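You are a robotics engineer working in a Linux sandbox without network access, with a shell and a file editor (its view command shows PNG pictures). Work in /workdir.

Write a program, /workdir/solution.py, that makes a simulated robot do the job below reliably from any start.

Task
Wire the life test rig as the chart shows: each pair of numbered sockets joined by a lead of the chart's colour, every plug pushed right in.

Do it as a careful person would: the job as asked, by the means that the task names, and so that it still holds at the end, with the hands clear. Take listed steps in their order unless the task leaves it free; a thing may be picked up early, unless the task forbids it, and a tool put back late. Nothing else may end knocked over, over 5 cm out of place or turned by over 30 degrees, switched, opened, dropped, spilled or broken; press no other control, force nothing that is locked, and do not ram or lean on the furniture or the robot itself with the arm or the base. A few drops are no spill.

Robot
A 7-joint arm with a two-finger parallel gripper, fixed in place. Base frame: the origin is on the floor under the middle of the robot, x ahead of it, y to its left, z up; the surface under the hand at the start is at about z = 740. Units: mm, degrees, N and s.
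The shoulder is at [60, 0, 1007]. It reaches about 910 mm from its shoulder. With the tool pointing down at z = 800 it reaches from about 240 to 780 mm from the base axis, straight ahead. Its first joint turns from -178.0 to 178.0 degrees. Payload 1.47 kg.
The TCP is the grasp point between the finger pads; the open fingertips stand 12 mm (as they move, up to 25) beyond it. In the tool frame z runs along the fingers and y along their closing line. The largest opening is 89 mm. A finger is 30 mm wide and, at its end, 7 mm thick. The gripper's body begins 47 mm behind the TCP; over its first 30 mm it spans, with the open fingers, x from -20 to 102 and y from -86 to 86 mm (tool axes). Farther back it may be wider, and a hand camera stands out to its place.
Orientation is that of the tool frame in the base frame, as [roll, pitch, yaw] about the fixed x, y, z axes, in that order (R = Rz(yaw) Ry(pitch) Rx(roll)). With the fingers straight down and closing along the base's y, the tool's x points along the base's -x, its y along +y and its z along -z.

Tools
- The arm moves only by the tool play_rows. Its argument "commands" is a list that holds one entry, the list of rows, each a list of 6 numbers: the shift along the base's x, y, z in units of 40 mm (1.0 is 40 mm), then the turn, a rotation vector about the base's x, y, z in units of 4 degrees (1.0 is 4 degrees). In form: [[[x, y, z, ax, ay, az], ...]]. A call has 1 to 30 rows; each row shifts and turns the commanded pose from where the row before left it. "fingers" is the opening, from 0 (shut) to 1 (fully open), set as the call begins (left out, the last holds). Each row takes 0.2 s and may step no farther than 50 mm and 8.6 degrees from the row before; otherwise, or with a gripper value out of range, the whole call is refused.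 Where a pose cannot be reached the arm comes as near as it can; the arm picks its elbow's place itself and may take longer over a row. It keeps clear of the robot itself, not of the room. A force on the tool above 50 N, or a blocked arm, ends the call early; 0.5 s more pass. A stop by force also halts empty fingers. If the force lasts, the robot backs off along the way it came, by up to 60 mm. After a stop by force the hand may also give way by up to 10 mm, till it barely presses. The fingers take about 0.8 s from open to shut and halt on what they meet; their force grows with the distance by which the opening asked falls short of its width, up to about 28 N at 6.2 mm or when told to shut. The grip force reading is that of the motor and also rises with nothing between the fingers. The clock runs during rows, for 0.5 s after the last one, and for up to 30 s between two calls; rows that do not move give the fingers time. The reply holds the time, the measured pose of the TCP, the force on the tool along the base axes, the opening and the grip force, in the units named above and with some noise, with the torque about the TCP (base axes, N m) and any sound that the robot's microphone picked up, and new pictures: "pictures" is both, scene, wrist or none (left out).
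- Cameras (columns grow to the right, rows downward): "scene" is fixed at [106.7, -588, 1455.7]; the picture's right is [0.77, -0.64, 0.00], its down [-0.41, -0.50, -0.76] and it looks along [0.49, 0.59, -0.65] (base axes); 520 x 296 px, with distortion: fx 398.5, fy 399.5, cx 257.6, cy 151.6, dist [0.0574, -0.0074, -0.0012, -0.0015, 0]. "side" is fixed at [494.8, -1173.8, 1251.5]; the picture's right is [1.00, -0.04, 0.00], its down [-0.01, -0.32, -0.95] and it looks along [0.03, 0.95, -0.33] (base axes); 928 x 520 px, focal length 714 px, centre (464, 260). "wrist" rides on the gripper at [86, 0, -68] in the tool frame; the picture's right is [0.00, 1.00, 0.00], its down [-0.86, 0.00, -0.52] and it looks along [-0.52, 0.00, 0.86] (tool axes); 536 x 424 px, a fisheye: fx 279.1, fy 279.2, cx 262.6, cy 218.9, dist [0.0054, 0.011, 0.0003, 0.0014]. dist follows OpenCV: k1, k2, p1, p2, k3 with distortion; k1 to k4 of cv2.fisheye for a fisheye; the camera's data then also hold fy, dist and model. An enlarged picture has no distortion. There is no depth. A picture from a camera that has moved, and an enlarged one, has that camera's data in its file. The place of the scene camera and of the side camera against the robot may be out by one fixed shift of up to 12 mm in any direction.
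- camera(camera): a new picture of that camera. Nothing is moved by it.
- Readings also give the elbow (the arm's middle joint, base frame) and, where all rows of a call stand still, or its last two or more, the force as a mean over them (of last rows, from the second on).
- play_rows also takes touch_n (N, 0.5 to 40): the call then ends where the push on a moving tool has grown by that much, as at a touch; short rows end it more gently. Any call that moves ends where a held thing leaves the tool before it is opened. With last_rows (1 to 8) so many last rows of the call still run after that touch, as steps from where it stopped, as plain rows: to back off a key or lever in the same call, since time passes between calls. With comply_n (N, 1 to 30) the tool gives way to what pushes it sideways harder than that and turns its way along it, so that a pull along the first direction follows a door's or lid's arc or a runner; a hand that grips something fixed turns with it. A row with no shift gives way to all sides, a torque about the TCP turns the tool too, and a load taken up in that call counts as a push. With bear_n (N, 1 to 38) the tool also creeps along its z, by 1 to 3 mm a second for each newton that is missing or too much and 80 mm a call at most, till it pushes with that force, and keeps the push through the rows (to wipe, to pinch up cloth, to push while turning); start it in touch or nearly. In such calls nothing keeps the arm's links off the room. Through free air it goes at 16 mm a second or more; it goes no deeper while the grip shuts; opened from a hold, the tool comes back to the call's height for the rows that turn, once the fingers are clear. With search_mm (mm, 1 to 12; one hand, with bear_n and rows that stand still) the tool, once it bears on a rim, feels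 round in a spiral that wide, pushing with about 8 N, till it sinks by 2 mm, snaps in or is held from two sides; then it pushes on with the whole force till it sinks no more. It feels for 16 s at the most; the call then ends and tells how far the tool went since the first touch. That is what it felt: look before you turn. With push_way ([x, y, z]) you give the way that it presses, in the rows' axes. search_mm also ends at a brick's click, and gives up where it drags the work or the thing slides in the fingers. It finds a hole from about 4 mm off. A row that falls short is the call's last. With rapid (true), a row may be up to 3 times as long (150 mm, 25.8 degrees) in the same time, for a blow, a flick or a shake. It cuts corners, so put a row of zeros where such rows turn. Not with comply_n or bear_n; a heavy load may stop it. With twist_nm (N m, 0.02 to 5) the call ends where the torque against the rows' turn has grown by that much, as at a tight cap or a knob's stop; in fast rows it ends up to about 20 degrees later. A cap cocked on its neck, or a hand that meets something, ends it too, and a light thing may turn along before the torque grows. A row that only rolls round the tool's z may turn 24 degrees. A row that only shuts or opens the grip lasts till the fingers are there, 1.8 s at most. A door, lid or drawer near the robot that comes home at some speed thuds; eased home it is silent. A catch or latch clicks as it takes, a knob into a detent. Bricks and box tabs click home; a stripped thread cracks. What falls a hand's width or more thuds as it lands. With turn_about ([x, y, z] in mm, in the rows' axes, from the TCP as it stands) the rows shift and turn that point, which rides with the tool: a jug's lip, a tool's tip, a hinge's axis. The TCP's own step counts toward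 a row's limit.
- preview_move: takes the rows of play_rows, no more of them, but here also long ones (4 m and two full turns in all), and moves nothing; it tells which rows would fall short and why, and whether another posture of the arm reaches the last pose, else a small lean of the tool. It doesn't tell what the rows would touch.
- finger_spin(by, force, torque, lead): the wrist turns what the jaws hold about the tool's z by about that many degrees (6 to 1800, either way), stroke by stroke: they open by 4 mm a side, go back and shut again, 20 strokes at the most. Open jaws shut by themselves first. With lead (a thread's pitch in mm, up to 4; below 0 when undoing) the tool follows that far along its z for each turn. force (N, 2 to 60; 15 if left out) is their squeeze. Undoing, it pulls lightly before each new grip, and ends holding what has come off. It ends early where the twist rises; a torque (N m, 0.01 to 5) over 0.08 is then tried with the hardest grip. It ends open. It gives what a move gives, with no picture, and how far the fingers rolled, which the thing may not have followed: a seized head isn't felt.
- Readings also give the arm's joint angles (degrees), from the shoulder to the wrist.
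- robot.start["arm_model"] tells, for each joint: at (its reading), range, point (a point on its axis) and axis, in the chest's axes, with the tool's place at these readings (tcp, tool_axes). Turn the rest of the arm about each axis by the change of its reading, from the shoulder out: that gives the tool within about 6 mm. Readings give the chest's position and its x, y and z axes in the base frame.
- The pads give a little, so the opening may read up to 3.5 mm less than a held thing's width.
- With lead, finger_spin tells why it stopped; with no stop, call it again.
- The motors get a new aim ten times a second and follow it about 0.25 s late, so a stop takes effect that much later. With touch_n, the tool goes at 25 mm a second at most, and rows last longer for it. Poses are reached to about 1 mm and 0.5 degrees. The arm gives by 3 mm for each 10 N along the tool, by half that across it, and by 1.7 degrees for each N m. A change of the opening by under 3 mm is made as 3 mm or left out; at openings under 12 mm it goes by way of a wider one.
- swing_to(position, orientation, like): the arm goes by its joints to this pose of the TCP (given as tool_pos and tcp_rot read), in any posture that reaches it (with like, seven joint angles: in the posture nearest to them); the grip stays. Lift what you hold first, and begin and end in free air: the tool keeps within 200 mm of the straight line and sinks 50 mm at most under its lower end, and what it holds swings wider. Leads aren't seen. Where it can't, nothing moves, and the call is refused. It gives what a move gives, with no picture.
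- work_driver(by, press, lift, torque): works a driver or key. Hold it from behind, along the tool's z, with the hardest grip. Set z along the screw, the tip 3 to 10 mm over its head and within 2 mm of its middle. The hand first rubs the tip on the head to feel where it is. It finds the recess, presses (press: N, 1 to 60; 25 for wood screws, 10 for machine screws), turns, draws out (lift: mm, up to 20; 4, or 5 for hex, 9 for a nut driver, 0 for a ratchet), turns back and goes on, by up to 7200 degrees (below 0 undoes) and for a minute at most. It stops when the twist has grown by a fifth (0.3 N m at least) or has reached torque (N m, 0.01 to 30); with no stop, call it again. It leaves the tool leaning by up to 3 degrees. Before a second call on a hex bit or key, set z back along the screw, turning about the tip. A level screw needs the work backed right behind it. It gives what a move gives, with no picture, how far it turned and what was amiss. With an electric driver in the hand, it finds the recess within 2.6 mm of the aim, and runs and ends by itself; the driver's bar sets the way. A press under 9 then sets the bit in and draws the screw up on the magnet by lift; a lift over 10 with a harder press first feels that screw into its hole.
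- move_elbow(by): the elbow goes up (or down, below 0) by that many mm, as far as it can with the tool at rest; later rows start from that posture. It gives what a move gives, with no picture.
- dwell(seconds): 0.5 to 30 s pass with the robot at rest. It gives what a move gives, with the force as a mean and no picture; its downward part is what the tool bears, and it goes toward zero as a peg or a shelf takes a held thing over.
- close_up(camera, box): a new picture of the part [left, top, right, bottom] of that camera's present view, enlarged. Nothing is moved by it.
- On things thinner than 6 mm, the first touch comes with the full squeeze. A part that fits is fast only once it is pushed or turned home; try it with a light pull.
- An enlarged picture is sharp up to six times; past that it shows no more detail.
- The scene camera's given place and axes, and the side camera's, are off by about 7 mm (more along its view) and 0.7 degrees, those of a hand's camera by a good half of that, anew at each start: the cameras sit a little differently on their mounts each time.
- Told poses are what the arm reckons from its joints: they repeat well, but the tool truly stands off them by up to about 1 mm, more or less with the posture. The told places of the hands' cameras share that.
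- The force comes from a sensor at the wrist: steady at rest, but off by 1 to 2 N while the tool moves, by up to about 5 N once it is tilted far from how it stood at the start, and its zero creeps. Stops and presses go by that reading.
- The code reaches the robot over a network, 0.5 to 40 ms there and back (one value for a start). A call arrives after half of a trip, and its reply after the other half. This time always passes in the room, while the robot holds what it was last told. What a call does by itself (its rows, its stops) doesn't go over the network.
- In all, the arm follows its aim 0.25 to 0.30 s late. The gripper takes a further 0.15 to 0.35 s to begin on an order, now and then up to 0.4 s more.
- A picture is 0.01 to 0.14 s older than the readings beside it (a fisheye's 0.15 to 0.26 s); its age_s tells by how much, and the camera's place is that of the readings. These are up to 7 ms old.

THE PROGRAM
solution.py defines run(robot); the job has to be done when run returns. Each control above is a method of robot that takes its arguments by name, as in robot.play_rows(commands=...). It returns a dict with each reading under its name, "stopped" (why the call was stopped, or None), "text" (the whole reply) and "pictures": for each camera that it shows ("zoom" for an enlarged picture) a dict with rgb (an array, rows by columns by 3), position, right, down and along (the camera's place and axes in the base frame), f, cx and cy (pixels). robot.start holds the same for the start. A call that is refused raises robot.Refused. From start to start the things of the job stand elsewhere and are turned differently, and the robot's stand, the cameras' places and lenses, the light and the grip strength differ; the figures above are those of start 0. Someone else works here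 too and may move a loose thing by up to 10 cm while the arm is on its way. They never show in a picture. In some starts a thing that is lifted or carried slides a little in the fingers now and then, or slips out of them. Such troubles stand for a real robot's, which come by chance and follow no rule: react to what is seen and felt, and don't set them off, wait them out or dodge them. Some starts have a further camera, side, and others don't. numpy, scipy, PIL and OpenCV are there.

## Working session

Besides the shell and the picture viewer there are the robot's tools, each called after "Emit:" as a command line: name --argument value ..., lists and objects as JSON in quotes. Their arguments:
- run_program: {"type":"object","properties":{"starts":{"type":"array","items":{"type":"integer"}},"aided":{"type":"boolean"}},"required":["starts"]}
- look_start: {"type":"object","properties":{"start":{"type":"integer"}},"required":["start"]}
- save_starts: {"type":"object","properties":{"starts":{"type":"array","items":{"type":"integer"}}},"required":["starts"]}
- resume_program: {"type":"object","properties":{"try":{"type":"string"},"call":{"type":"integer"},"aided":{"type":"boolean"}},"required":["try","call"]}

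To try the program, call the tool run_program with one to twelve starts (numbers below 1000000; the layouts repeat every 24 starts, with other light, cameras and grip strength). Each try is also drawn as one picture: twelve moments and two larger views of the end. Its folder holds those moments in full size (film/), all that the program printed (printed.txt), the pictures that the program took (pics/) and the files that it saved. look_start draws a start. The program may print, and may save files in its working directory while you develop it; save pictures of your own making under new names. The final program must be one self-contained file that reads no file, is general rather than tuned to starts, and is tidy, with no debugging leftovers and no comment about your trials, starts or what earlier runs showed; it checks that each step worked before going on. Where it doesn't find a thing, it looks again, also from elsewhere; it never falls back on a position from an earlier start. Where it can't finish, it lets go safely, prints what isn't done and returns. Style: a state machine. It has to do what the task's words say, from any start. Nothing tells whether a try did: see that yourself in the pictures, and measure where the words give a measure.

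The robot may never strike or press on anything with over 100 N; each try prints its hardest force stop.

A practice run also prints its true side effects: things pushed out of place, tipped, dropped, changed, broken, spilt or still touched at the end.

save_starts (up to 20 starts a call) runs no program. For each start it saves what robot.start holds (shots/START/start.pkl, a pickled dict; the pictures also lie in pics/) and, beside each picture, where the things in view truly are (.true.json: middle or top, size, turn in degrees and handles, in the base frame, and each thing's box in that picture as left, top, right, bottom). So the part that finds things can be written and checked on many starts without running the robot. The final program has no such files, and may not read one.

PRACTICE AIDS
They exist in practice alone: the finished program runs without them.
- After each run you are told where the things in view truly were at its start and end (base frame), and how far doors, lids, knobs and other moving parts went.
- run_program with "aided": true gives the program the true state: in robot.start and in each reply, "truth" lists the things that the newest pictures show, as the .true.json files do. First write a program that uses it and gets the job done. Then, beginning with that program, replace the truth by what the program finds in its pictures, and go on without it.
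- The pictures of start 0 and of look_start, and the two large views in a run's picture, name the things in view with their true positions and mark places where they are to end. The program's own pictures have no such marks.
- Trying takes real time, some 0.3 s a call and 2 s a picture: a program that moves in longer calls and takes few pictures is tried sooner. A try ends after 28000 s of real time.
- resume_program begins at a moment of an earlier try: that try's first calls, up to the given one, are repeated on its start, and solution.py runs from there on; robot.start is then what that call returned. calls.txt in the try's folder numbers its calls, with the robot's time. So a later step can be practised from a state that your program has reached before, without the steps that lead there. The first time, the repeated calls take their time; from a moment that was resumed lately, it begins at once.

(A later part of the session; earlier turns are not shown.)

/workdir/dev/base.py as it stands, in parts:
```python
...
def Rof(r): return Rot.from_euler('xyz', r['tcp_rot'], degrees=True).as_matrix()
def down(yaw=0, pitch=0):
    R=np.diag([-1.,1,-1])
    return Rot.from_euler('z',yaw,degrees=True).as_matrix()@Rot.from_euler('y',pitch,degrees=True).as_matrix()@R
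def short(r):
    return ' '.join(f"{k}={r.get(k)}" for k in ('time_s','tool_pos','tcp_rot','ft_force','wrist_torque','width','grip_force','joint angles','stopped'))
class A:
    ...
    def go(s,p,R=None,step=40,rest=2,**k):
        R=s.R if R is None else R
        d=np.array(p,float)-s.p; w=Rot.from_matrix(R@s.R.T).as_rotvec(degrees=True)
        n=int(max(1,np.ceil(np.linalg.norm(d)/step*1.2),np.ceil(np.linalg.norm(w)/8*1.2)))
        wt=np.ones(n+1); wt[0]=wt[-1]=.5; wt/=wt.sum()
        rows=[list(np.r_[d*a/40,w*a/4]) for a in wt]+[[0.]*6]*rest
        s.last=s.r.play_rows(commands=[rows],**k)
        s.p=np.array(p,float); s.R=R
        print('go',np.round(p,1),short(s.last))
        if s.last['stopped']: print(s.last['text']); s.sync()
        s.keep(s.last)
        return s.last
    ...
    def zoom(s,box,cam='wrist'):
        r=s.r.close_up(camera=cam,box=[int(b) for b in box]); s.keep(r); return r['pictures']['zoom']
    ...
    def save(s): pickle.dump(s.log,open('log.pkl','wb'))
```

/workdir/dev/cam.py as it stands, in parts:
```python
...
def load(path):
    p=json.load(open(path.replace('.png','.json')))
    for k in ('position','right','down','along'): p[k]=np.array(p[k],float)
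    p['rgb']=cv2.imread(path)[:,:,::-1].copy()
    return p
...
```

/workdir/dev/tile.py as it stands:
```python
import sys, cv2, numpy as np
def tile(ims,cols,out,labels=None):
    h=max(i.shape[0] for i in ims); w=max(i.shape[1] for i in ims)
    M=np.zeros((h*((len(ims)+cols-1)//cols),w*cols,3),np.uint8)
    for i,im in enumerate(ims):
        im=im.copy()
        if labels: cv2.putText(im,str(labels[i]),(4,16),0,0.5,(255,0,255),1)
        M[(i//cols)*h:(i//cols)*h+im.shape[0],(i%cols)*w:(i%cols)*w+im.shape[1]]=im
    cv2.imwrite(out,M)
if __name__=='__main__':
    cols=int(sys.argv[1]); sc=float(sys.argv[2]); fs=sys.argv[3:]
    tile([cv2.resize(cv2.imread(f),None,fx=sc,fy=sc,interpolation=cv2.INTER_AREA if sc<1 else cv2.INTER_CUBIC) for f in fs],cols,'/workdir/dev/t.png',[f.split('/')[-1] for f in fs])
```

View /workdir/dev/t.png

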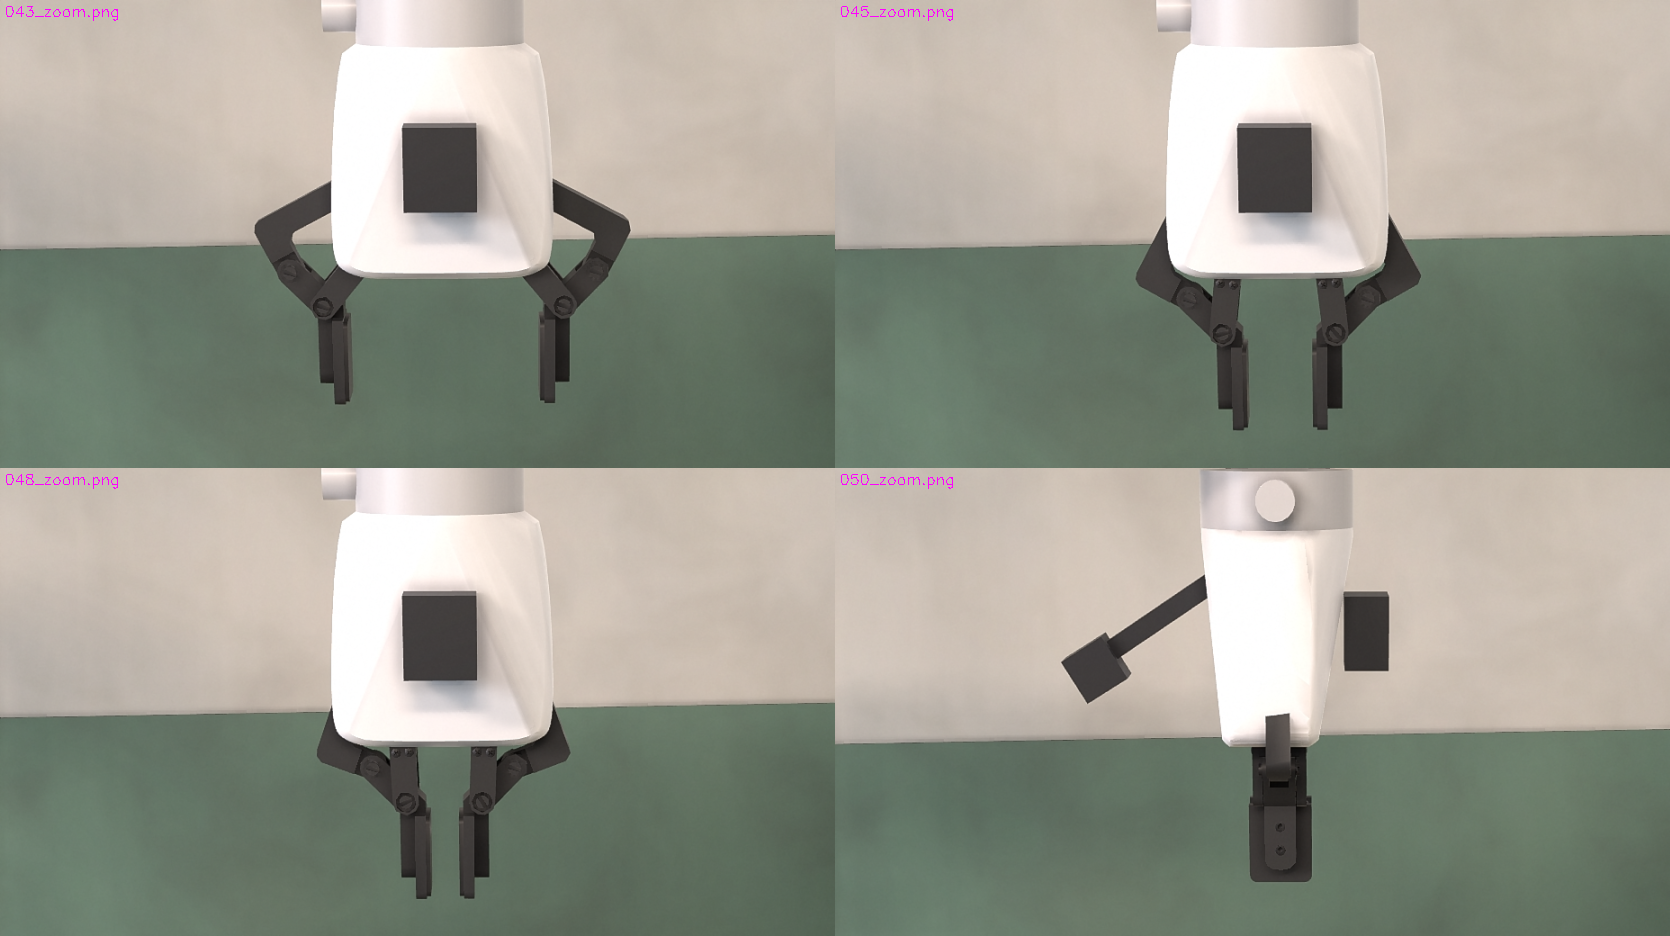

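```bash
cd /workdir; cat >> dev/base.py <<'E'
def pj(p,X):
    q=(np.array(X)-p['position'])@np.array([p['right'],p['down'],p['along']]).T
    return q[:2]/q[2]*p['f']+[p['cx'],p['cy']]
def swing(a,p,yaw):
    R=down(yaw); j1=np.degrees(np.arctan2(p[1],p[0]-60)); j7=(j1-yaw)%360-180
    a.last=a.r.swing_to(position=list(map(float,p)),orientation=list(Rot.from_matrix(R).as_euler('xyz',degrees=True)),like=[j1,10,0,100,0,70,float(np.clip(j7,-170,170))])
    a.p=np.array(p,float); a.R=R; print('swing',short(a.last))
def sidez(a,X,s=100):
    u,v=pj(a.r.start['pictures']['side'],X); a.zoom([u-s*1.75,v-s,u+s*1.75,v+s],'side')
yaw0=6.28; O=np.array([465.44,29.2,761.3]); ex=np.array([np.cos(np.radians(yaw0)),np.sin(np.radians(yaw0)),0]); ey=np.array([-ex[1],ex[0],0]); ez=np.array([0,0,1.])
def sock(k): return O-ey*(k-8.5)*42
E
cat dev/base.py > solution.py; cat >> solution.py <<'E'
def run(robot):
    a=A(robot); t=time.time()
    c=np.array([686,6,746.5]); yaw=106; d=np.array([np.cos(np.radians(yaw)),np.sin(np.radians(yaw)),0])
    g=c-d*14
    swing(a,[g[0],g[1],950],yaw)
    a.go([g[0],g[1],810],fingers=30/89,pictures='wrist'); a.zoom([180,90,350,260])
    a.go([g[0],g[1],766],step=15,pictures='wrist')
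    a.go(a.p,fingers=0,rest=5,pictures='wrist'); a.zoom([215,160,310,255]); sidez(a,g,30)
    a.go(a.p+[0,0,100],step=20); sidez(a,a.p-[0,0,50])
    a.go([660,-20,1000],step=20); sidez(a,a.p-[0,0,100],150)
    a.go([600,-40,1170],step=20,pictures='wrist'); a.zoom([215,160,310,255]); sidez(a,a.p-[0,0,180],160)
    s=sock(11)
    q=s-ex*130+ey*170
    a.go([q[0],q[1],1170],down(yaw0+30),step=20); sidez(a,a.p-[0,0,180],160)
    a.go([q[0],q[1],1060],down(yaw0),step=20); sidez(a,a.p-[0,0,180],160)
    q=s-ex*100+ey*80
    a.go([q[0],q[1],920],step=20); sidez(a,a.p-[0,0,100],130)
    q=s-ex*60+ez*19.5
    a.go(q,step=20,pictures='both'); sidez(a,a.p,80); a.zoom([215,160,310,255])
    q=s-ex*42+ez*19.5
    a.go(q,step=20,pictures='both'); sidez(a,a.p,40); a.zoom([215,160,310,255])
    a.save(); print(time.time()-t)
E
```

```text
(no output)
```

Emit:
run_program --starts '[0]'

```text
start 0: the program ran to its end; ended at 38 s after 26 calls; force stops 0; side effects: lt lead a is still touched; picture: runs/006_start0/film.png
truly, at the start (base frame, mm): red test lead middle [555.0, 446.0, 743.0]; red plug middle [536.0, 346.0, 746.0], turned -178.0 degrees; red plug middle [582.0, 348.0, 746.0], turned -178.0 degrees; red test lead middle [736.0, -84.0, 743.0]; red plug middle [686.0, 6.0, 746.0], turned 16.0 degrees; red plug middle [730.0, 18.0, 746.0], turned 16.0 degrees; red test lead middle [688.0, -314.0, 743.0]; red plug middle [632.0, -229.0, 746.0], turned 20.0 degrees; red plug middle [676.0, -213.0, 746.0], turned 20.0 degrees; yellow test lead middle [630.0, 428.0, 743.0]; yellow plug middle [661.0, 330.0, 746.0], turned -150.0 degrees; yellow plug middle [700.0, 353.0, 746.0], turned -150.0 degrees; yellow test lead middle [592.0, -147.0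, 743.0]; yellow plug middle [601.0, -44.0, 746.0], turned -26.0 degrees; yellow plug middle [643.0, -64.0, 746.0], turned -26.0 degrees; yellow test lead middle [768.0, -307.0, 743.0]
truly, at the end (base frame, mm): red test lead middle [555.0, 446.0, 743.0]; red plug middle [536.0, 346.0, 746.0], turned -178.0 degrees; red plug middle [582.0, 348.0, 746.0], turned -178.0 degrees; red test lead middle [310.0, -64.0, 715.0]; red plug middle [449.0, -78.0, 762.0], turned -83.0 degrees; red plug middle [269.0, -58.0, 577.0], turned 163.0 degrees; red test lead middle [688.0, -314.0, 743.0]; red plug middle [632.0, -229.0, 746.0], turned 20.0 degrees; red plug middle [676.0, -213.0, 746.0], turned 20.0 degrees; yellow test lead middle [630.0, 428.0, 743.0]; yellow plug middle [661.0, 330.0, 746.0], turned -150.0 degrees; yellow plug middle [700.0, 353.0, 746.0], turned -150.0 degrees; yellow test lead middle [592.0, -147.0, 743.0]; yellow plug middle [601.0, -44.0, 746.0], turned -26.0 degrees; yellow plug middle [643.0, -64.0, 746.0], turned -26.0 degrees; yellow test lead middle [768.0, -307.0, 743.0]
5 766. ] time_s=9.6 tool_pos=[689.7, -7.1, 766.0] tcp_rot=[-179.9, 0.1, -73.9] ft_force=[0.6, -0.5, 0.4] wrist_torque=[0.08, 0.1, 0.0] width=30.4 grip_force=0.1 joint angles=[1.8, 44.8, -3.2, 86.1, 3.2, 49.1, 71.4] stopped=None
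go [689.9  -7.5 766. ] time_s=12.2 tool_pos=[689.7, -7.1, 766.1] tcp_rot=[-179.9, 0.1, -73.9] ft_force=[0.9, -0.5, 0.8] wrist_torque=[0.07, 0.12, 0.0] width=12.8 grip_force=28.1 joint angles=[1.8, 44.8, -3.2, 86.1, 3.2, 49.1, 71.4] stopped=None
go [689.9  -7.5 866. ] time_s=14.8 tool_pos=[690.2, -7.3, 866.0] tcp_rot=[-179.9, 0.1, -73.9] ft_force=[0.0, -0.6, -0.6] wrist_torque=[0.08, 0.0, 0.01] width=12.8 grip_force=28.3 joint angles=[2.2, 36.6, -4.0, 82.4, 2.8, 60.9, 71.6] stopped=None
go [ 660  -20 1000] time_s=17.9 tool_pos=[660.3, -20.3, 1000.4] tcp_rot=[-179.9, 0.1, -73.9] ft_force=[0.2, 0.1, -0.5] wrist_torque=[0.0, 0.04, 0.0] width=12.8 grip_force=27.8 joint angles=[1.7, 25.5, -5.0, 77.7, 2.3, 76.8, 70.6] stopped=None
go [ 600  -40 1170] time_s=21.3 tool_pos=[599.7, -40.2, 1170.5] tcp_rot=[-179.9, 0.1, -73.9] ft_force=[-0.1, -0.7, -0.9] wrist_torque=[0.11, -0.01, 0.01] width=12.8 grip_force=27.7 joint angles=[-0.2, 19.8, -6.2, 57.3, 2.3, 102.9, 68.4] stopped=None
go [ 329.1   79.6 1170. ] time_s=26.2 tool_pos=[329.9, 78.5, 1170.1] tcp_rot=[-179.9, 0.0, -143.6] ft_force=[0.7, -0.1, -0.5] wrist_torque=[0.01, 0.09, 0.0] width=13.2 grip_force=27.3 joint angles=[2.2, -34.2, 8.4, 113.4, 4.7, 100.5, 153.6] stopped=None
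go [ 329.1   79.6 1060. ] time_s=28.9 tool_pos=[329.7, 79.2, 1060.2] tcp_rot=[-179.9, -0.1, -173.6] ft_force=[0.4, -0.5, -0.6] wrist_torque=[0.08, 0.06, 0.0] width=13.2 grip_force=27.9 joint angles=[-16.0, -43.1, 21.9, 134.7, 14.7, 86.4, 173.0] stopped=None
go [368.8  -6.6 920. ] time_s=32.4 tool_pos=[369.1, -6.8, 920.9] tcp_rot=[-180.0, -0.1, -173.6] ft_force=[0.3, -0.5, 0.0] wrist_torque=[0.07, 0.05, 0.0] width=13.2 grip_force=27.8 joint angles=[-25.5, -31.5, 22.9, 151.6, 13.7, 58.6, 160.7] stopped=None
go [417.3 -81.7 780.8] time_s=35.6 tool_pos=[417.8, -81.9, 781.8] tcp_rot=[-180.0, -0.1, -173.6] ft_force=[0.0, 0.3, -0.1] wrist_torque=[-0.04, 0.03, 0.0] width=13.2 grip_force=27.9 joint angles=[-35.5, 2.7, 22.3, 150.1, -2.4, 27.4, 162.5] stopped=None
go [435.2 -79.8 780.8] time_s=37.4 tool_pos=[435.6, -79.9, 781.8] tcp_rot=[-180.0, -0.1, -173.6] ft_force=[0.2, 0.0, -0.9] wrist_torque=[0.01, 0.08, 0.0] width=13.2 grip_force=28.1 joint angles=[-34.6, 5.6, 22.0, 146.7, -4.5, 28.3, 164.9] stopped=None
54.14238667488098
```

```bash
cd /workdir; R=$(ls -d runs/* | tail -1); cut -c1-270 $R/printed.txt; cat > dev/show.py <<'E'
import sys,pickle,glob,cv2
from tile import tile
R=sorted(glob.glob('/workdir/runs/*'))[-1] if sys.argv[1]=='-' else glob.glob(f'/workdir/runs/{sys.argv[1]}*')[0]
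L=pickle.load(open(R+'/log.pkl','rb'))
def kind(l):
    if l['cam']!='zoom': return l['cam']
    return 'wz' if l['pic']['rgb'].shape[1]==536 else 'sz'
ks=sys.argv[2].split(','); cols=int(sys.argv[3]); sc=float(sys.argv[4])
I=[i for i,l in enumerate(L) if kind(l) in ks]
if len(sys.argv)>6: I=eval('I['+sys.argv[6]+']')
tile([cv2.resize(L[i]['pic']['rgb'][:,:,::-1],None,fx=sc,fy=sc,interpolation=cv2.INTER_AREA) for i in I],cols,'/workdir/dev/'+(sys.argv[5] if len(sys.argv)>5 else 't.png'),I)
E
python3 dev/show.py - sz 3 0.6 t.png; python3 dev/show.py - wrist,wz 4 0.8 t1.png
```

```text
swing time_s=5.3 tool_pos=[689.8, -7.1, 949.8] tcp_rot=[179.9, -0.2, -73.9] ft_force=[0.3, -0.4, 0.1] wrist_torque=[0.06, 0.05, 0.01] width=88.9 grip_force=0.0 joint angles=[1.8, 33.1, -3.4, 74.1, 1.6, 72.9, 72.4] stopped=None
go [689.9  -7.5 810. ] time_s=7.5 tool_pos=[690.2, -7.3, 809.7] tcp_rot=[-179.9, 0.1, -73.9] ft_force=[0.4, -0.3, 0.0] wrist_torque=[0.05, 0.06, 0.0] width=30.4 grip_force=0.1 joint angles=[1.8, 40.8, -3.3, 85.2, 2.8, 54.0, 71.6] stopped=None
go [689.9  -7.5 766. ] time_s=9.6 tool_pos=[689.7, -7.1, 766.0] tcp_rot=[-179.9, 0.1, -73.9] ft_force=[0.6, -0.5, 0.4] wrist_torque=[0.08, 0.1, 0.0] width=30.4 grip_force=0.1 joint angles=[1.8, 44.8, -3.2, 86.1, 3.2, 49.1, 71.4] stopped=None
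go [689.9  -7.5 766. ] time_s=12.2 tool_pos=[689.7, -7.1, 766.1] tcp_rot=[-179.9, 0.1, -73.9] ft_force=[0.9, -0.5, 0.8] wrist_torque=[0.07, 0.12, 0.0] width=12.8 grip_force=28.1 joint angles=[1.8, 44.8, -3.2, 86.1, 3.2, 49.1, 71.4] stopped=None
go [689.9  -7.5 866. ] time_s=14.8 tool_pos=[690.2, -7.3, 866.0] tcp_rot=[-179.9, 0.1, -73.9] ft_force=[0.0, -0.6, -0.6] wrist_torque=[0.08, 0.0, 0.01] width=12.8 grip_force=28.3 joint angles=[2.2, 36.6, -4.0, 82.4, 2.8, 60.9, 71.6] stopped=None
go [ 660  -20 1000] time_s=17.9 tool_pos=[660.3, -20.3, 1000.4] tcp_rot=[-179.9, 0.1, -73.9] ft_force=[0.2, 0.1, -0.5] wrist_torque=[0.0, 0.04, 0.0] width=12.8 grip_force=27.8 joint angles=[1.7, 25.5, -5.0, 77.7, 2.3, 76.8, 70.6] stopped=None
go [ 600  -40 1170] time_s=21.3 tool_pos=[599.7, -40.2, 1170.5] tcp_rot=[-179.9, 0.1, -73.9] ft_force=[-0.1, -0.7, -0.9] wrist_torque=[0.11, -0.01, 0.01] width=12.8 grip_force=27.7 joint angles=[-0.2, 19.8, -6.2, 57.3, 2.3, 102.9, 68.4] stopped=None
go [ 329.1   79.6 1170. ] time_s=26.2 tool_pos=[329.9, 78.5, 1170.1] tcp_rot=[-179.9, 0.0, -143.6] ft_force=[0.7, -0.1, -0.5] wrist_torque=[0.01, 0.09, 0.0] width=13.2 grip_force=27.3 joint angles=[2.2, -34.2, 8.4, 113.4, 4.7, 100.5, 153.6] stopped=None
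go [ 329.1   79.6 1060. ] time_s=28.9 tool_pos=[329.7, 79.2, 1060.2] tcp_rot=[-179.9, -0.1, -173.6] ft_force=[0.4, -0.5, -0.6] wrist_torque=[0.08, 0.06, 0.0] width=13.2 grip_force=27.9 joint angles=[-16.0, -43.1, 21.9, 134.7, 14.7, 86.4, 173.0] stopped=None
go [368.8  -6.6 920. ] time_s=32.4 tool_pos=[369.1, -6.8, 920.9] tcp_rot=[-180.0, -0.1, -173.6] ft_force=[0.3, -0.5, 0.0] wrist_torque=[0.07, 0.05, 0.0] width=13.2 grip_force=27.8 joint angles=[-25.5, -31.5, 22.9, 151.6, 13.7, 58.6, 160.7] stopped=None
go [417.3 -81.7 780.8] time_s=35.6 tool_pos=[417.8, -81.9, 781.8] tcp_rot=[-180.0, -0.1, -173.6] ft_force=[0.0, 0.3, -0.1] wrist_torque=[-0.04, 0.03, 0.0] width=13.2 grip_force=27.9 joint angles=[-35.5, 2.7, 22.3, 150.1, -2.4, 27.4, 162.5] stopped=None
go [435.2 -79.8 780.8] time_s=37.4 tool_pos=[435.6, -79.9, 781.8] tcp_rot=[-180.0, -0.1, -173.6] ft_force=[0.2, 0.0, -0.9] wrist_torque=[0.01, 0.08, 0.0] width=13.2 grip_force=28.1 joint angles=[-34.6, 5.6, 22.0, 146.7, -4.5, 28.3, 164.9] stopped=None
54.14238667488098
```

View /workdir/dev/t.png

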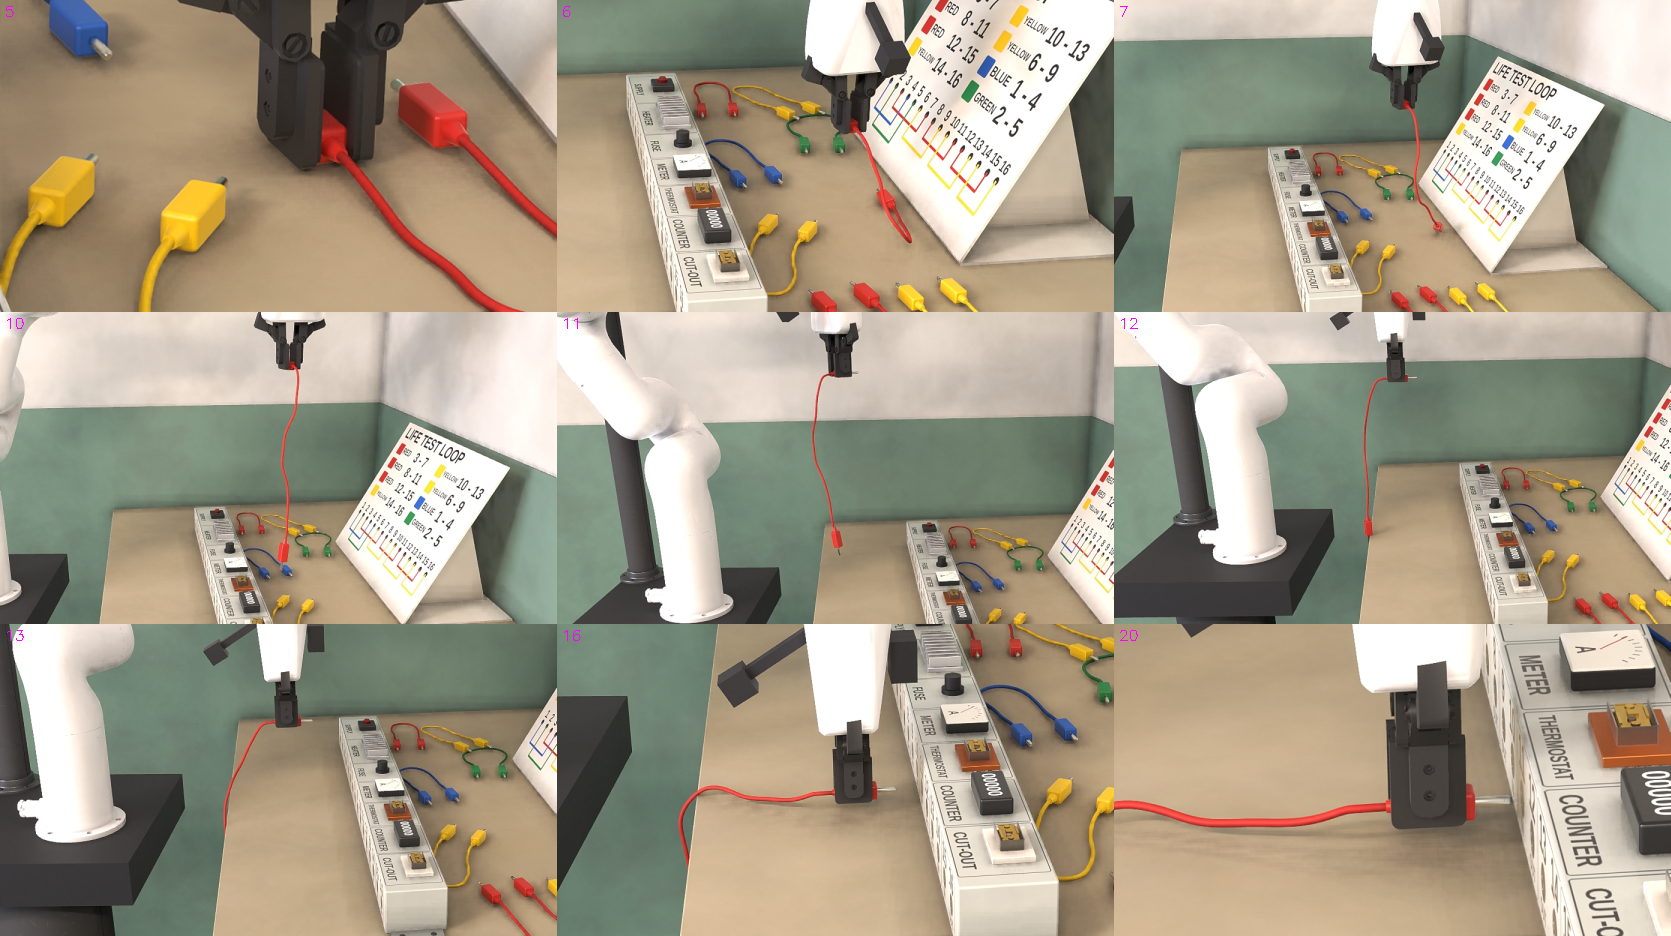

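View /workdir/dev/t1.png

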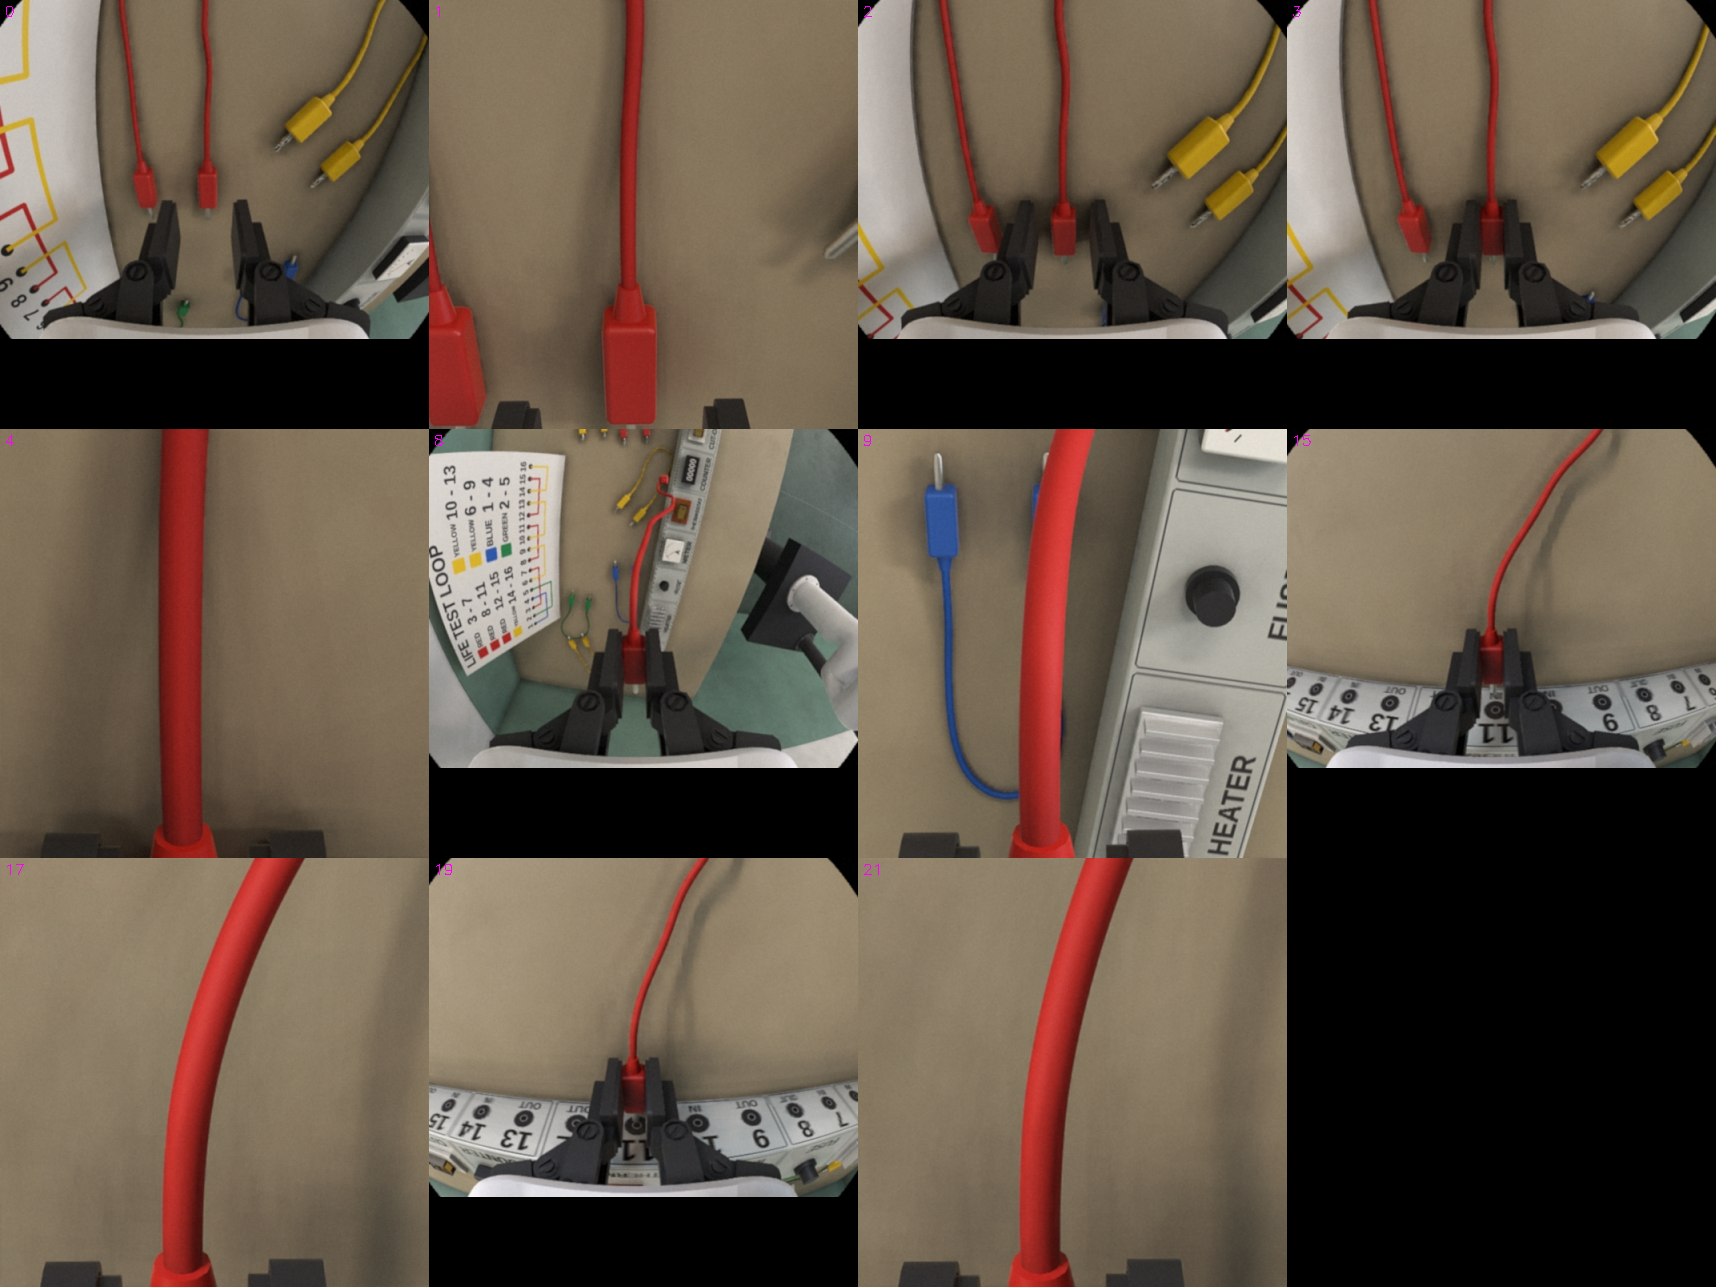

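```bash
cd /workdir; cat dev/base.py > solution.py; cat >> solution.py <<'E'
def run(robot):
    a=A(robot); t=time.time()
    s=sock(11); a.p=s-ex*42+ez*19.5; a.R=down(yaw0)
    a.zoom([215,245,310,340])
    a.go(a.p-ez*0.8-ex*10); a.zoom([215,245,310,340]); a.go(a.p+ex*10)
    for i in range(15):
        r=a.go(a.p+ex*2,rest=2)
        if i in (2,5,9,14): a.zoom([215,245,310,340])
        if abs(r['ft_force'][0])>35: break
    a.zoom([215,245,310,340])
    for i in range(6):
        r=a.go(a.p-ex*1.5,rest=2)
    a.save(); print(time.time()-t)
E
```

```text
(no output)
```

Emit:
resume_program --try "006_start0" --call 26

```text
start 0: the program ran to its end; ended at 70 s after 30 calls; force stops 0; side effects: lt lead a is still touched; picture: runs/007_start0/film.png
truly, at the start (base frame, mm): red test lead middle [555.0, 446.0, 743.0]; red plug middle [536.0, 346.0, 746.0], turned -178.0 degrees; red plug middle [582.0, 348.0, 746.0], turned -178.0 degrees; red test lead middle [736.0, -84.0, 743.0]; red plug middle [686.0, 6.0, 746.0], turned 16.0 degrees; red plug middle [730.0, 18.0, 746.0], turned 16.0 degrees; red test lead middle [688.0, -314.0, 743.0]; red plug middle [632.0, -229.0, 746.0], turned 20.0 degrees; red plug middle [676.0, -213.0, 746.0], turned 20.0 degrees; yellow test lead middle [630.0, 428.0, 743.0]; yellow plug middle [661.0, 330.0, 746.0], turned -150.0 degrees; yellow plug middle [700.0, 353.0, 746.0], turned -150.0 degrees; yellow test lead middle [592.0, -147.0, 743.0]; yellow plug middle [601.0, -44.0, 746.0], turned -26.0 degrees; yellow plug middle [643.0, -64.0, 746.0], turned -26.0 degrees; yellow test lead middle [768.0, -307.0, 743.0]
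truly, at the end (base frame, mm): red test lead middle [555.0, 446.0, 743.0]; red plug middle [536.0, 346.0, 746.0], turned -178.0 degrees; red plug middle [582.0, 348.0, 746.0], turned -178.0 degrees; red test lead middle [319.0, -74.0, 718.0]; red plug middle [464.0, -76.0, 761.0], turned -84.0 degrees; red plug middle [271.0, -78.0, 585.0], turned 172.0 degrees; red test lead middle [688.0, -314.0, 743.0]; red plug middle [632.0, -229.0, 746.0], turned 20.0 degrees; red plug middle [676.0, -213.0, 746.0], turned 20.0 degrees; yellow test lead middle [630.0, 428.0, 743.0]; yellow plug middle [661.0, 330.0, 746.0], turned -150.0 degrees; yellow plug middle [700.0, 353.0, 746.0], turned -150.0 degrees; yellow test lead middle [592.0, -147.0, 743.0]; yellow plug middle [601.0, -44.0, 746.0], turned -26.0 degrees; yellow plug middle [643.0, -64.0, 746.0], turned -26.0 degrees; yellow test lead middle [768.0, -307.0, 743.0]
78.8] tcp_rot=[179.7, -1.5, -173.6] ft_force=[-14.5, 0.4, 4.3] wrist_torque=[-0.03, 0.43, 0.07] width=12.8 grip_force=27.8 joint angles=[-32.9, 9.3, 21.1, 142.1, -7.0, 31.0, 167.6] stopped=None
go [461.  -76.9 780. ] time_s=59.0 tool_pos=[451.8, -77.5, 778.8] tcp_rot=[179.7, -1.5, -173.6] ft_force=[-19.5, -0.8, 6.1] wrist_torque=[0.01, 0.3, 0.09] width=12.8 grip_force=27.6 joint angles=[-32.8, 9.3, 21.1, 142.1, -7.0, 31.0, 167.7] stopped=None
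go [463.  -76.7 780. ] time_s=60.4 tool_pos=[452.0, -77.5, 778.9] tcp_rot=[179.7, -1.6, -173.7] ft_force=[-21.9, -0.7, 7.9] wrist_torque=[-0.01, 0.31, 0.06] width=12.8 grip_force=27.9 joint angles=[-32.8, 9.4, 21.1, 142.0, -6.9, 31.1, 167.7] stopped=None
go [465.  -76.5 780. ] time_s=61.8 tool_pos=[452.8, -77.4, 779.3] tcp_rot=[179.7, -2.0, -173.7] ft_force=[-24.4, -0.9, 8.9] wrist_torque=[-0.01, 0.34, 0.04] width=12.8 grip_force=27.6 joint angles=[-32.6, 9.7, 21.0, 141.5, -7.2, 31.8, 168.0] stopped=None
go [463.5 -76.6 780. ] time_s=63.3 tool_pos=[453.1, -77.4, 779.3] tcp_rot=[179.7, -2.1, -173.6] ft_force=[-21.5, -0.8, 7.4] wrist_torque=[-0.03, 0.58, 0.06] width=12.8 grip_force=27.7 joint angles=[-32.5, 9.7, 20.9, 141.3, -7.3, 31.9, 168.1] stopped=None
go [462.  -76.8 780. ] time_s=64.7 tool_pos=[453.1, -77.4, 779.3] tcp_rot=[179.7, -2.1, -173.6] ft_force=[-18.4, -0.7, 5.7] wrist_torque=[-0.02, 0.63, 0.04] width=12.8 grip_force=28.1 joint angles=[-32.5, 9.7, 20.9, 141.4, -7.3, 31.9, 168.1] stopped=None
go [460.5 -77.  780. ] time_s=66.1 tool_pos=[453.1, -77.4, 779.3] tcp_rot=[179.7, -2.1, -173.6] ft_force=[-15.3, -0.4, 4.3] wrist_torque=[-0.05, 0.68, 0.02] width=12.8 grip_force=28.2 joint angles=[-32.5, 9.6, 20.9, 141.4, -7.3, 31.8, 168.1] stopped=None
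go [459.  -77.1 780. ] time_s=67.5 tool_pos=[453.1, -77.3, 779.3] tcp_rot=[179.8, -2.0, -173.6] ft_force=[-12.2, -0.2, 2.4] wrist_torque=[-0.04, 0.71, 0.01] width=12.8 grip_force=27.9 joint angles=[-32.5, 9.6, 20.9, 141.5, -7.3, 31.8, 168.1] stopped=None
go [457.5 -77.3 780. ] time_s=68.9 tool_pos=[453.0, -77.4, 779.3] tcp_rot=[179.8, -2.0, -173.6] ft_force=[-10.8, 1.1, 2.1] wrist_torque=[-0.04, 0.73, 0.0] width=12.8 grip_force=27.9 joint angles=[-32.5, 9.6, 20.9, 141.5, -7.3, 31.7, 168.0] stopped=None
go [456.1 -77.5 780. ] time_s=70.3 tool_pos=[453.0, -77.4, 779.3] tcp_rot=[179.8, -1.8, -173.6] ft_force=[-7.8, 1.1, 0.7] wrist_torque=[-0.02, 0.7, 0.01] width=12.8 grip_force=27.6 joint angles=[-32.5, 9.5, 20.9, 141.7, -7.2, 31.4, 167.9] stopped=None
38.41466307640076
```

```bash
cd /workdir; R=$(ls -d runs/* | tail -1); cut -c1-190 $R/printed.txt; python3 dev/show.py - wrist,wz 4 0.8 t1.png
```

```text
go [425.2 -80.9 780. ] time_s=39.0 tool_pos=[426.2, -80.3, 780.7] tcp_rot=[180.0, -0.1, -173.6] ft_force=[0.4, -0.1, -0.2] wrist_torque=[0.02, 0.09, 0.0] width=12.8 grip_force=27.9 joint ang
go [435.2 -79.8 780. ] time_s=40.5 tool_pos=[435.7, -79.6, 780.4] tcp_rot=[180.0, -0.1, -173.6] ft_force=[-0.1, -0.1, -0.3] wrist_torque=[0.01, 0.04, 0.0] width=12.8 grip_force=28.0 joint an
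go [437.2 -79.5 780. ] time_s=41.9 tool_pos=[437.7, -80.0, 780.5] tcp_rot=[180.0, -0.1, -173.6] ft_force=[-0.2, -0.4, -0.1] wrist_torque=[0.06, 0.02, 0.0] width=12.8 grip_force=28.1 joint an
go [439.2 -79.3 780. ] time_s=43.3 tool_pos=[440.1, -79.3, 780.2] tcp_rot=[180.0, -0.1, -173.6] ft_force=[-0.2, -0.1, -0.9] wrist_torque=[0.03, 0.01, 0.0] width=12.8 grip_force=28.0 joint an
go [441.1 -79.1 780. ] time_s=44.7 tool_pos=[440.9, -79.6, 780.1] tcp_rot=[180.0, -0.2, -173.6] ft_force=[-3.1, 0.2, 0.7] wrist_torque=[0.0, -0.01, 0.02] width=12.8 grip_force=27.1 joint ang
go [443.1 -78.9 780. ] time_s=46.2 tool_pos=[441.9, -78.9, 781.3] tcp_rot=[180.0, -0.2, -173.5] ft_force=[-5.8, 0.3, 3.4] wrist_torque=[0.08, 0.0, 0.05] width=12.8 grip_force=28.4 joint angl
go [445.1 -78.7 780. ] time_s=47.6 tool_pos=[442.0, -78.9, 781.4] tcp_rot=[179.9, -0.4, -173.5] ft_force=[-8.2, 0.5, 4.1] wrist_torque=[0.04, 0.01, 0.05] width=12.8 grip_force=27.3 joint ang
go [447.1 -78.5 780. ] time_s=49.0 tool_pos=[442.0, -78.9, 781.4] tcp_rot=[179.9, -0.6, -173.5] ft_force=[-15.3, 0.2, 9.4] wrist_torque=[0.06, -0.03, 0.07] width=12.8 grip_force=27.8 joint a
go [449.1 -78.2 780. ] time_s=50.4 tool_pos=[442.1, -78.9, 781.4] tcp_rot=[179.8, -0.7, -173.6] ft_force=[-18.3, -0.2, 11.1] wrist_torque=[0.1, -0.03, 0.06] width=13.2 grip_force=27.9 joint 
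go [451.1 -78.  780. ] time_s=51.8 tool_pos=[442.3, -78.7, 780.4] tcp_rot=[179.8, -1.0, -173.7] ft_force=[-21.2, -1.3, 10.3] wrist_torque=[0.02, 0.05, 0.04] width=12.8 grip_force=27.9 joint 
go [453.1 -77.8 780. ] time_s=53.2 tool_pos=[442.5, -78.8, 780.0] tcp_rot=[179.7, -1.3, -173.7] ft_force=[-24.0, -0.8, 9.6] wrist_torque=[0.01, 0.15, 0.06] width=12.8 grip_force=27.8 joint a
go [455.1 -77.6 780. ] time_s=54.7 tool_pos=[443.1, -78.7, 779.0] tcp_rot=[179.6, -1.5, -173.7] ft_force=[-25.1, -1.0, 9.1] wrist_torque=[-0.02, 0.2, 0.06] width=12.8 grip_force=27.4 joint a
go [457.  -77.4 780. ] time_s=56.1 tool_pos=[443.6, -78.5, 778.3] tcp_rot=[179.6, -1.7, -173.8] ft_force=[-26.2, -1.8, 8.3] wrist_torque=[0.03, 0.26, 0.05] width=12.8 grip_force=27.8 joint a
go [459.  -77.1 780. ] time_s=57.5 tool_pos=[451.8, -77.6, 778.8] tcp_rot=[179.7, -1.5, -173.6] ft_force=[-14.5, 0.4, 4.3] wrist_torque=[-0.03, 0.43, 0.07] width=12.8 grip_force=27.8 joint a
go [461.  -76.9 780. ] time_s=59.0 tool_pos=[451.8, -77.5, 778.8] tcp_rot=[179.7, -1.5, -173.6] ft_force=[-19.5, -0.8, 6.1] wrist_torque=[0.01, 0.3, 0.09] width=12.8 grip_force=27.6 joint an
go [463.  -76.7 780. ] time_s=60.4 tool_pos=[452.0, -77.5, 778.9] tcp_rot=[179.7, -1.6, -173.7] ft_force=[-21.9, -0.7, 7.9] wrist_torque=[-0.01, 0.31, 0.06] width=12.8 grip_force=27.9 joint 
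go [465.  -76.5 780. ] time_s=61.8 tool_pos=[452.8, -77.4, 779.3] tcp_rot=[179.7, -2.0, -173.7] ft_force=[-24.4, -0.9, 8.9] wrist_torque=[-0.01, 0.34, 0.04] width=12.8 grip_force=27.6 joint 
go [463.5 -76.6 780. ] time_s=63.3 tool_pos=[453.1, -77.4, 779.3] tcp_rot=[179.7, -2.1, -173.6] ft_force=[-21.5, -0.8, 7.4] wrist_torque=[-0.03, 0.58, 0.06] width=12.8 grip_force=27.7 joint 
go [462.  -76.8 780. ] time_s=64.7 tool_pos=[453.1, -77.4, 779.3] tcp_rot=[179.7, -2.1, -173.6] ft_force=[-18.4, -0.7, 5.7] wrist_torque=[-0.02, 0.63, 0.04] width=12.8 grip_force=28.1 joint 
go [460.5 -77.  780. ] time_s=66.1 tool_pos=[453.1, -77.4, 779.3] tcp_rot=[179.7, -2.1, -173.6] ft_force=[-15.3, -0.4, 4.3] wrist_torque=[-0.05, 0.68, 0.02] width=12.8 grip_force=28.2 joint 
go [459.  -77.1 780. ] time_s=67.5 tool_pos=[453.1, -77.3, 779.3] tcp_rot=[179.8, -2.0, -173.6] ft_force=[-12.2, -0.2, 2.4] wrist_torque=[-0.04, 0.71, 0.01] width=12.8 grip_force=27.9 joint 
go [457.5 -77.3 780. ] time_s=68.9 tool_pos=[453.0, -77.4, 779.3] tcp_rot=[179.8, -2.0, -173.6] ft_force=[-10.8, 1.1, 2.1] wrist_torque=[-0.04, 0.73, 0.0] width=12.8 grip_force=27.9 joint an
go [456.1 -77.5 780. ] time_s=70.3 tool_pos=[453.0, -77.4, 779.3] tcp_rot=[179.8, -1.8, -173.6] ft_force=[-7.8, 1.1, 0.7] wrist_torque=[-0.02, 0.7, 0.01] width=12.8 grip_force=27.6 joint ang
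38.41466307640076
```

View /workdir/dev/t1.png

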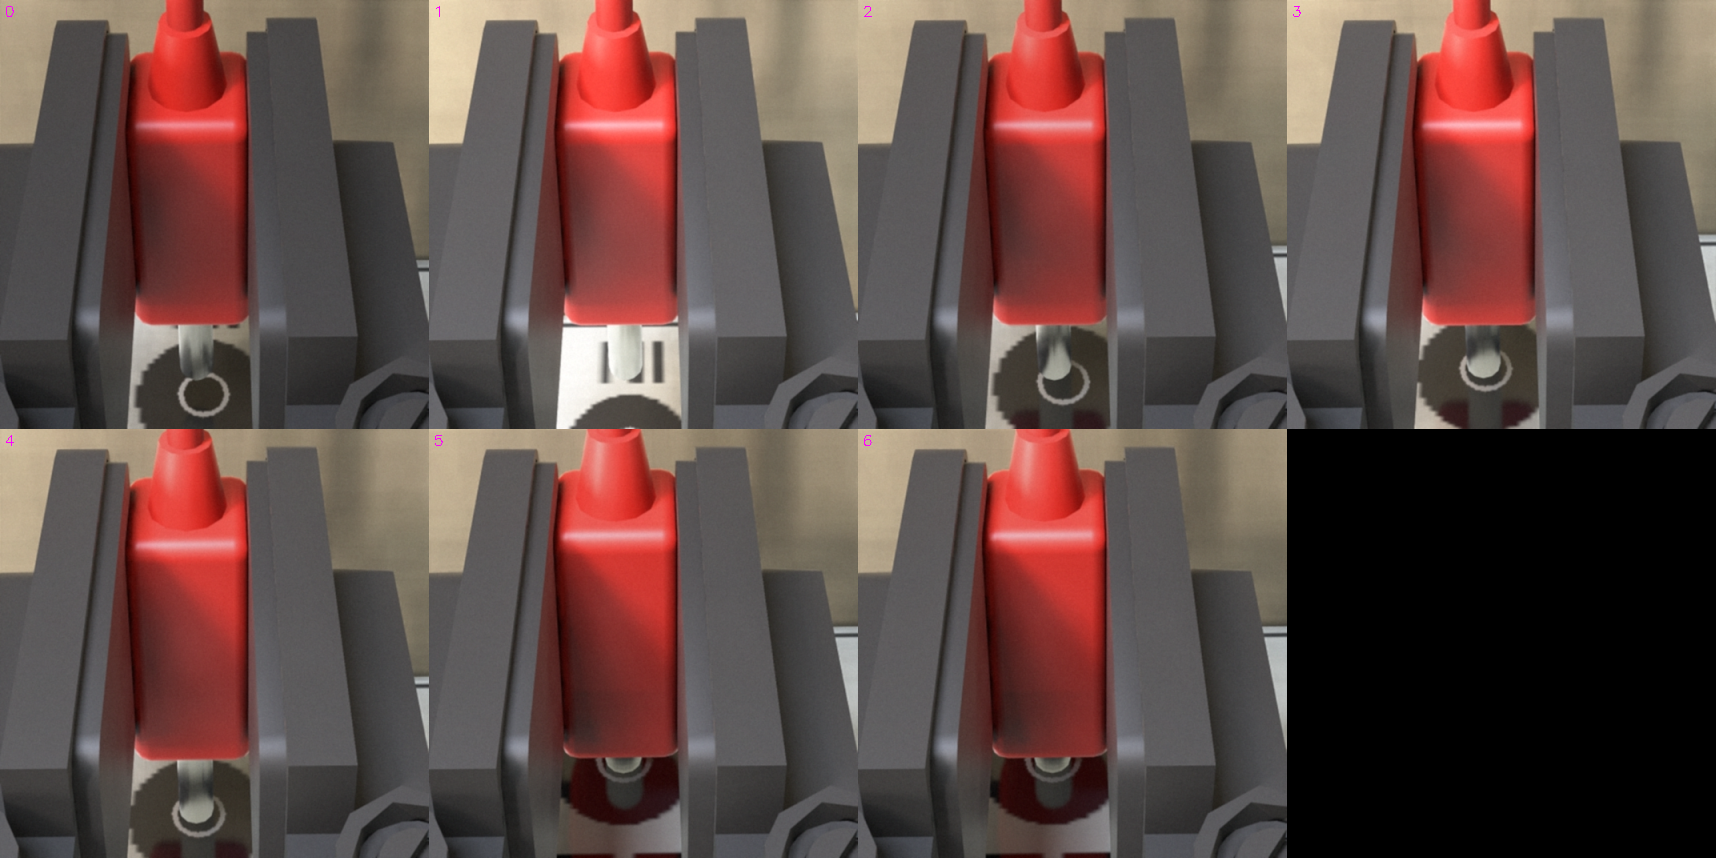

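```bash
cd /workdir; cat >> dev/base.py <<'E'
def rel(r,k):
    p=np.array(r['tool_pos'])-sock(k); f=np.array(r['ft_force']); M=np.array([ex,ey,ez])
    e=Rot.from_matrix(Rof(r)@down(yaw0).T).as_rotvec(degrees=True)
    return f"t={r['time_s']} p={M@p} f={M@f} rot={M@e} tq={M@np.array(r['wrist_torque'])} w={r['width']} {r['stopped'] or ''}"
E
sed -i "s/print('go',np.round(p,1),short(s.last))/print('go',(np.array([ex,ey,ez])@(s.p-sock(s.k))),rel(s.last,s.k)) if hasattr(s,'k') else print('go',np.round(p,1),short(s.last))/" dev/base.py
cat dev/base.py > solution.py; cat >> solution.py <<'E'
def run(robot):
    a=A(robot); t=time.time(); a.k=11
    s=sock(11); a.p=s-ex*42+ez*19.5; a.R=down(yaw0)
    a.go(a.p-ez*1.5+ey*0.7-ex*5); a.go(a.p+ex*7); a.zoom([215,245,310,340])
    for i in range(22):
        r=a.go(a.p+ex*2,rest=1)
        if i in (1,5,9,14): a.zoom([215,245,310,340])
        if abs(r['ft_force'][0])>42: break
    a.zoom([215,245,310,340])
    for i in range(12):
        r=a.go(a.p-ex*2.5,rest=1)
    a.zoom([215,245,310,340])
    a.save(); print(time.time()-t)
E
```

```text
(no output)
```

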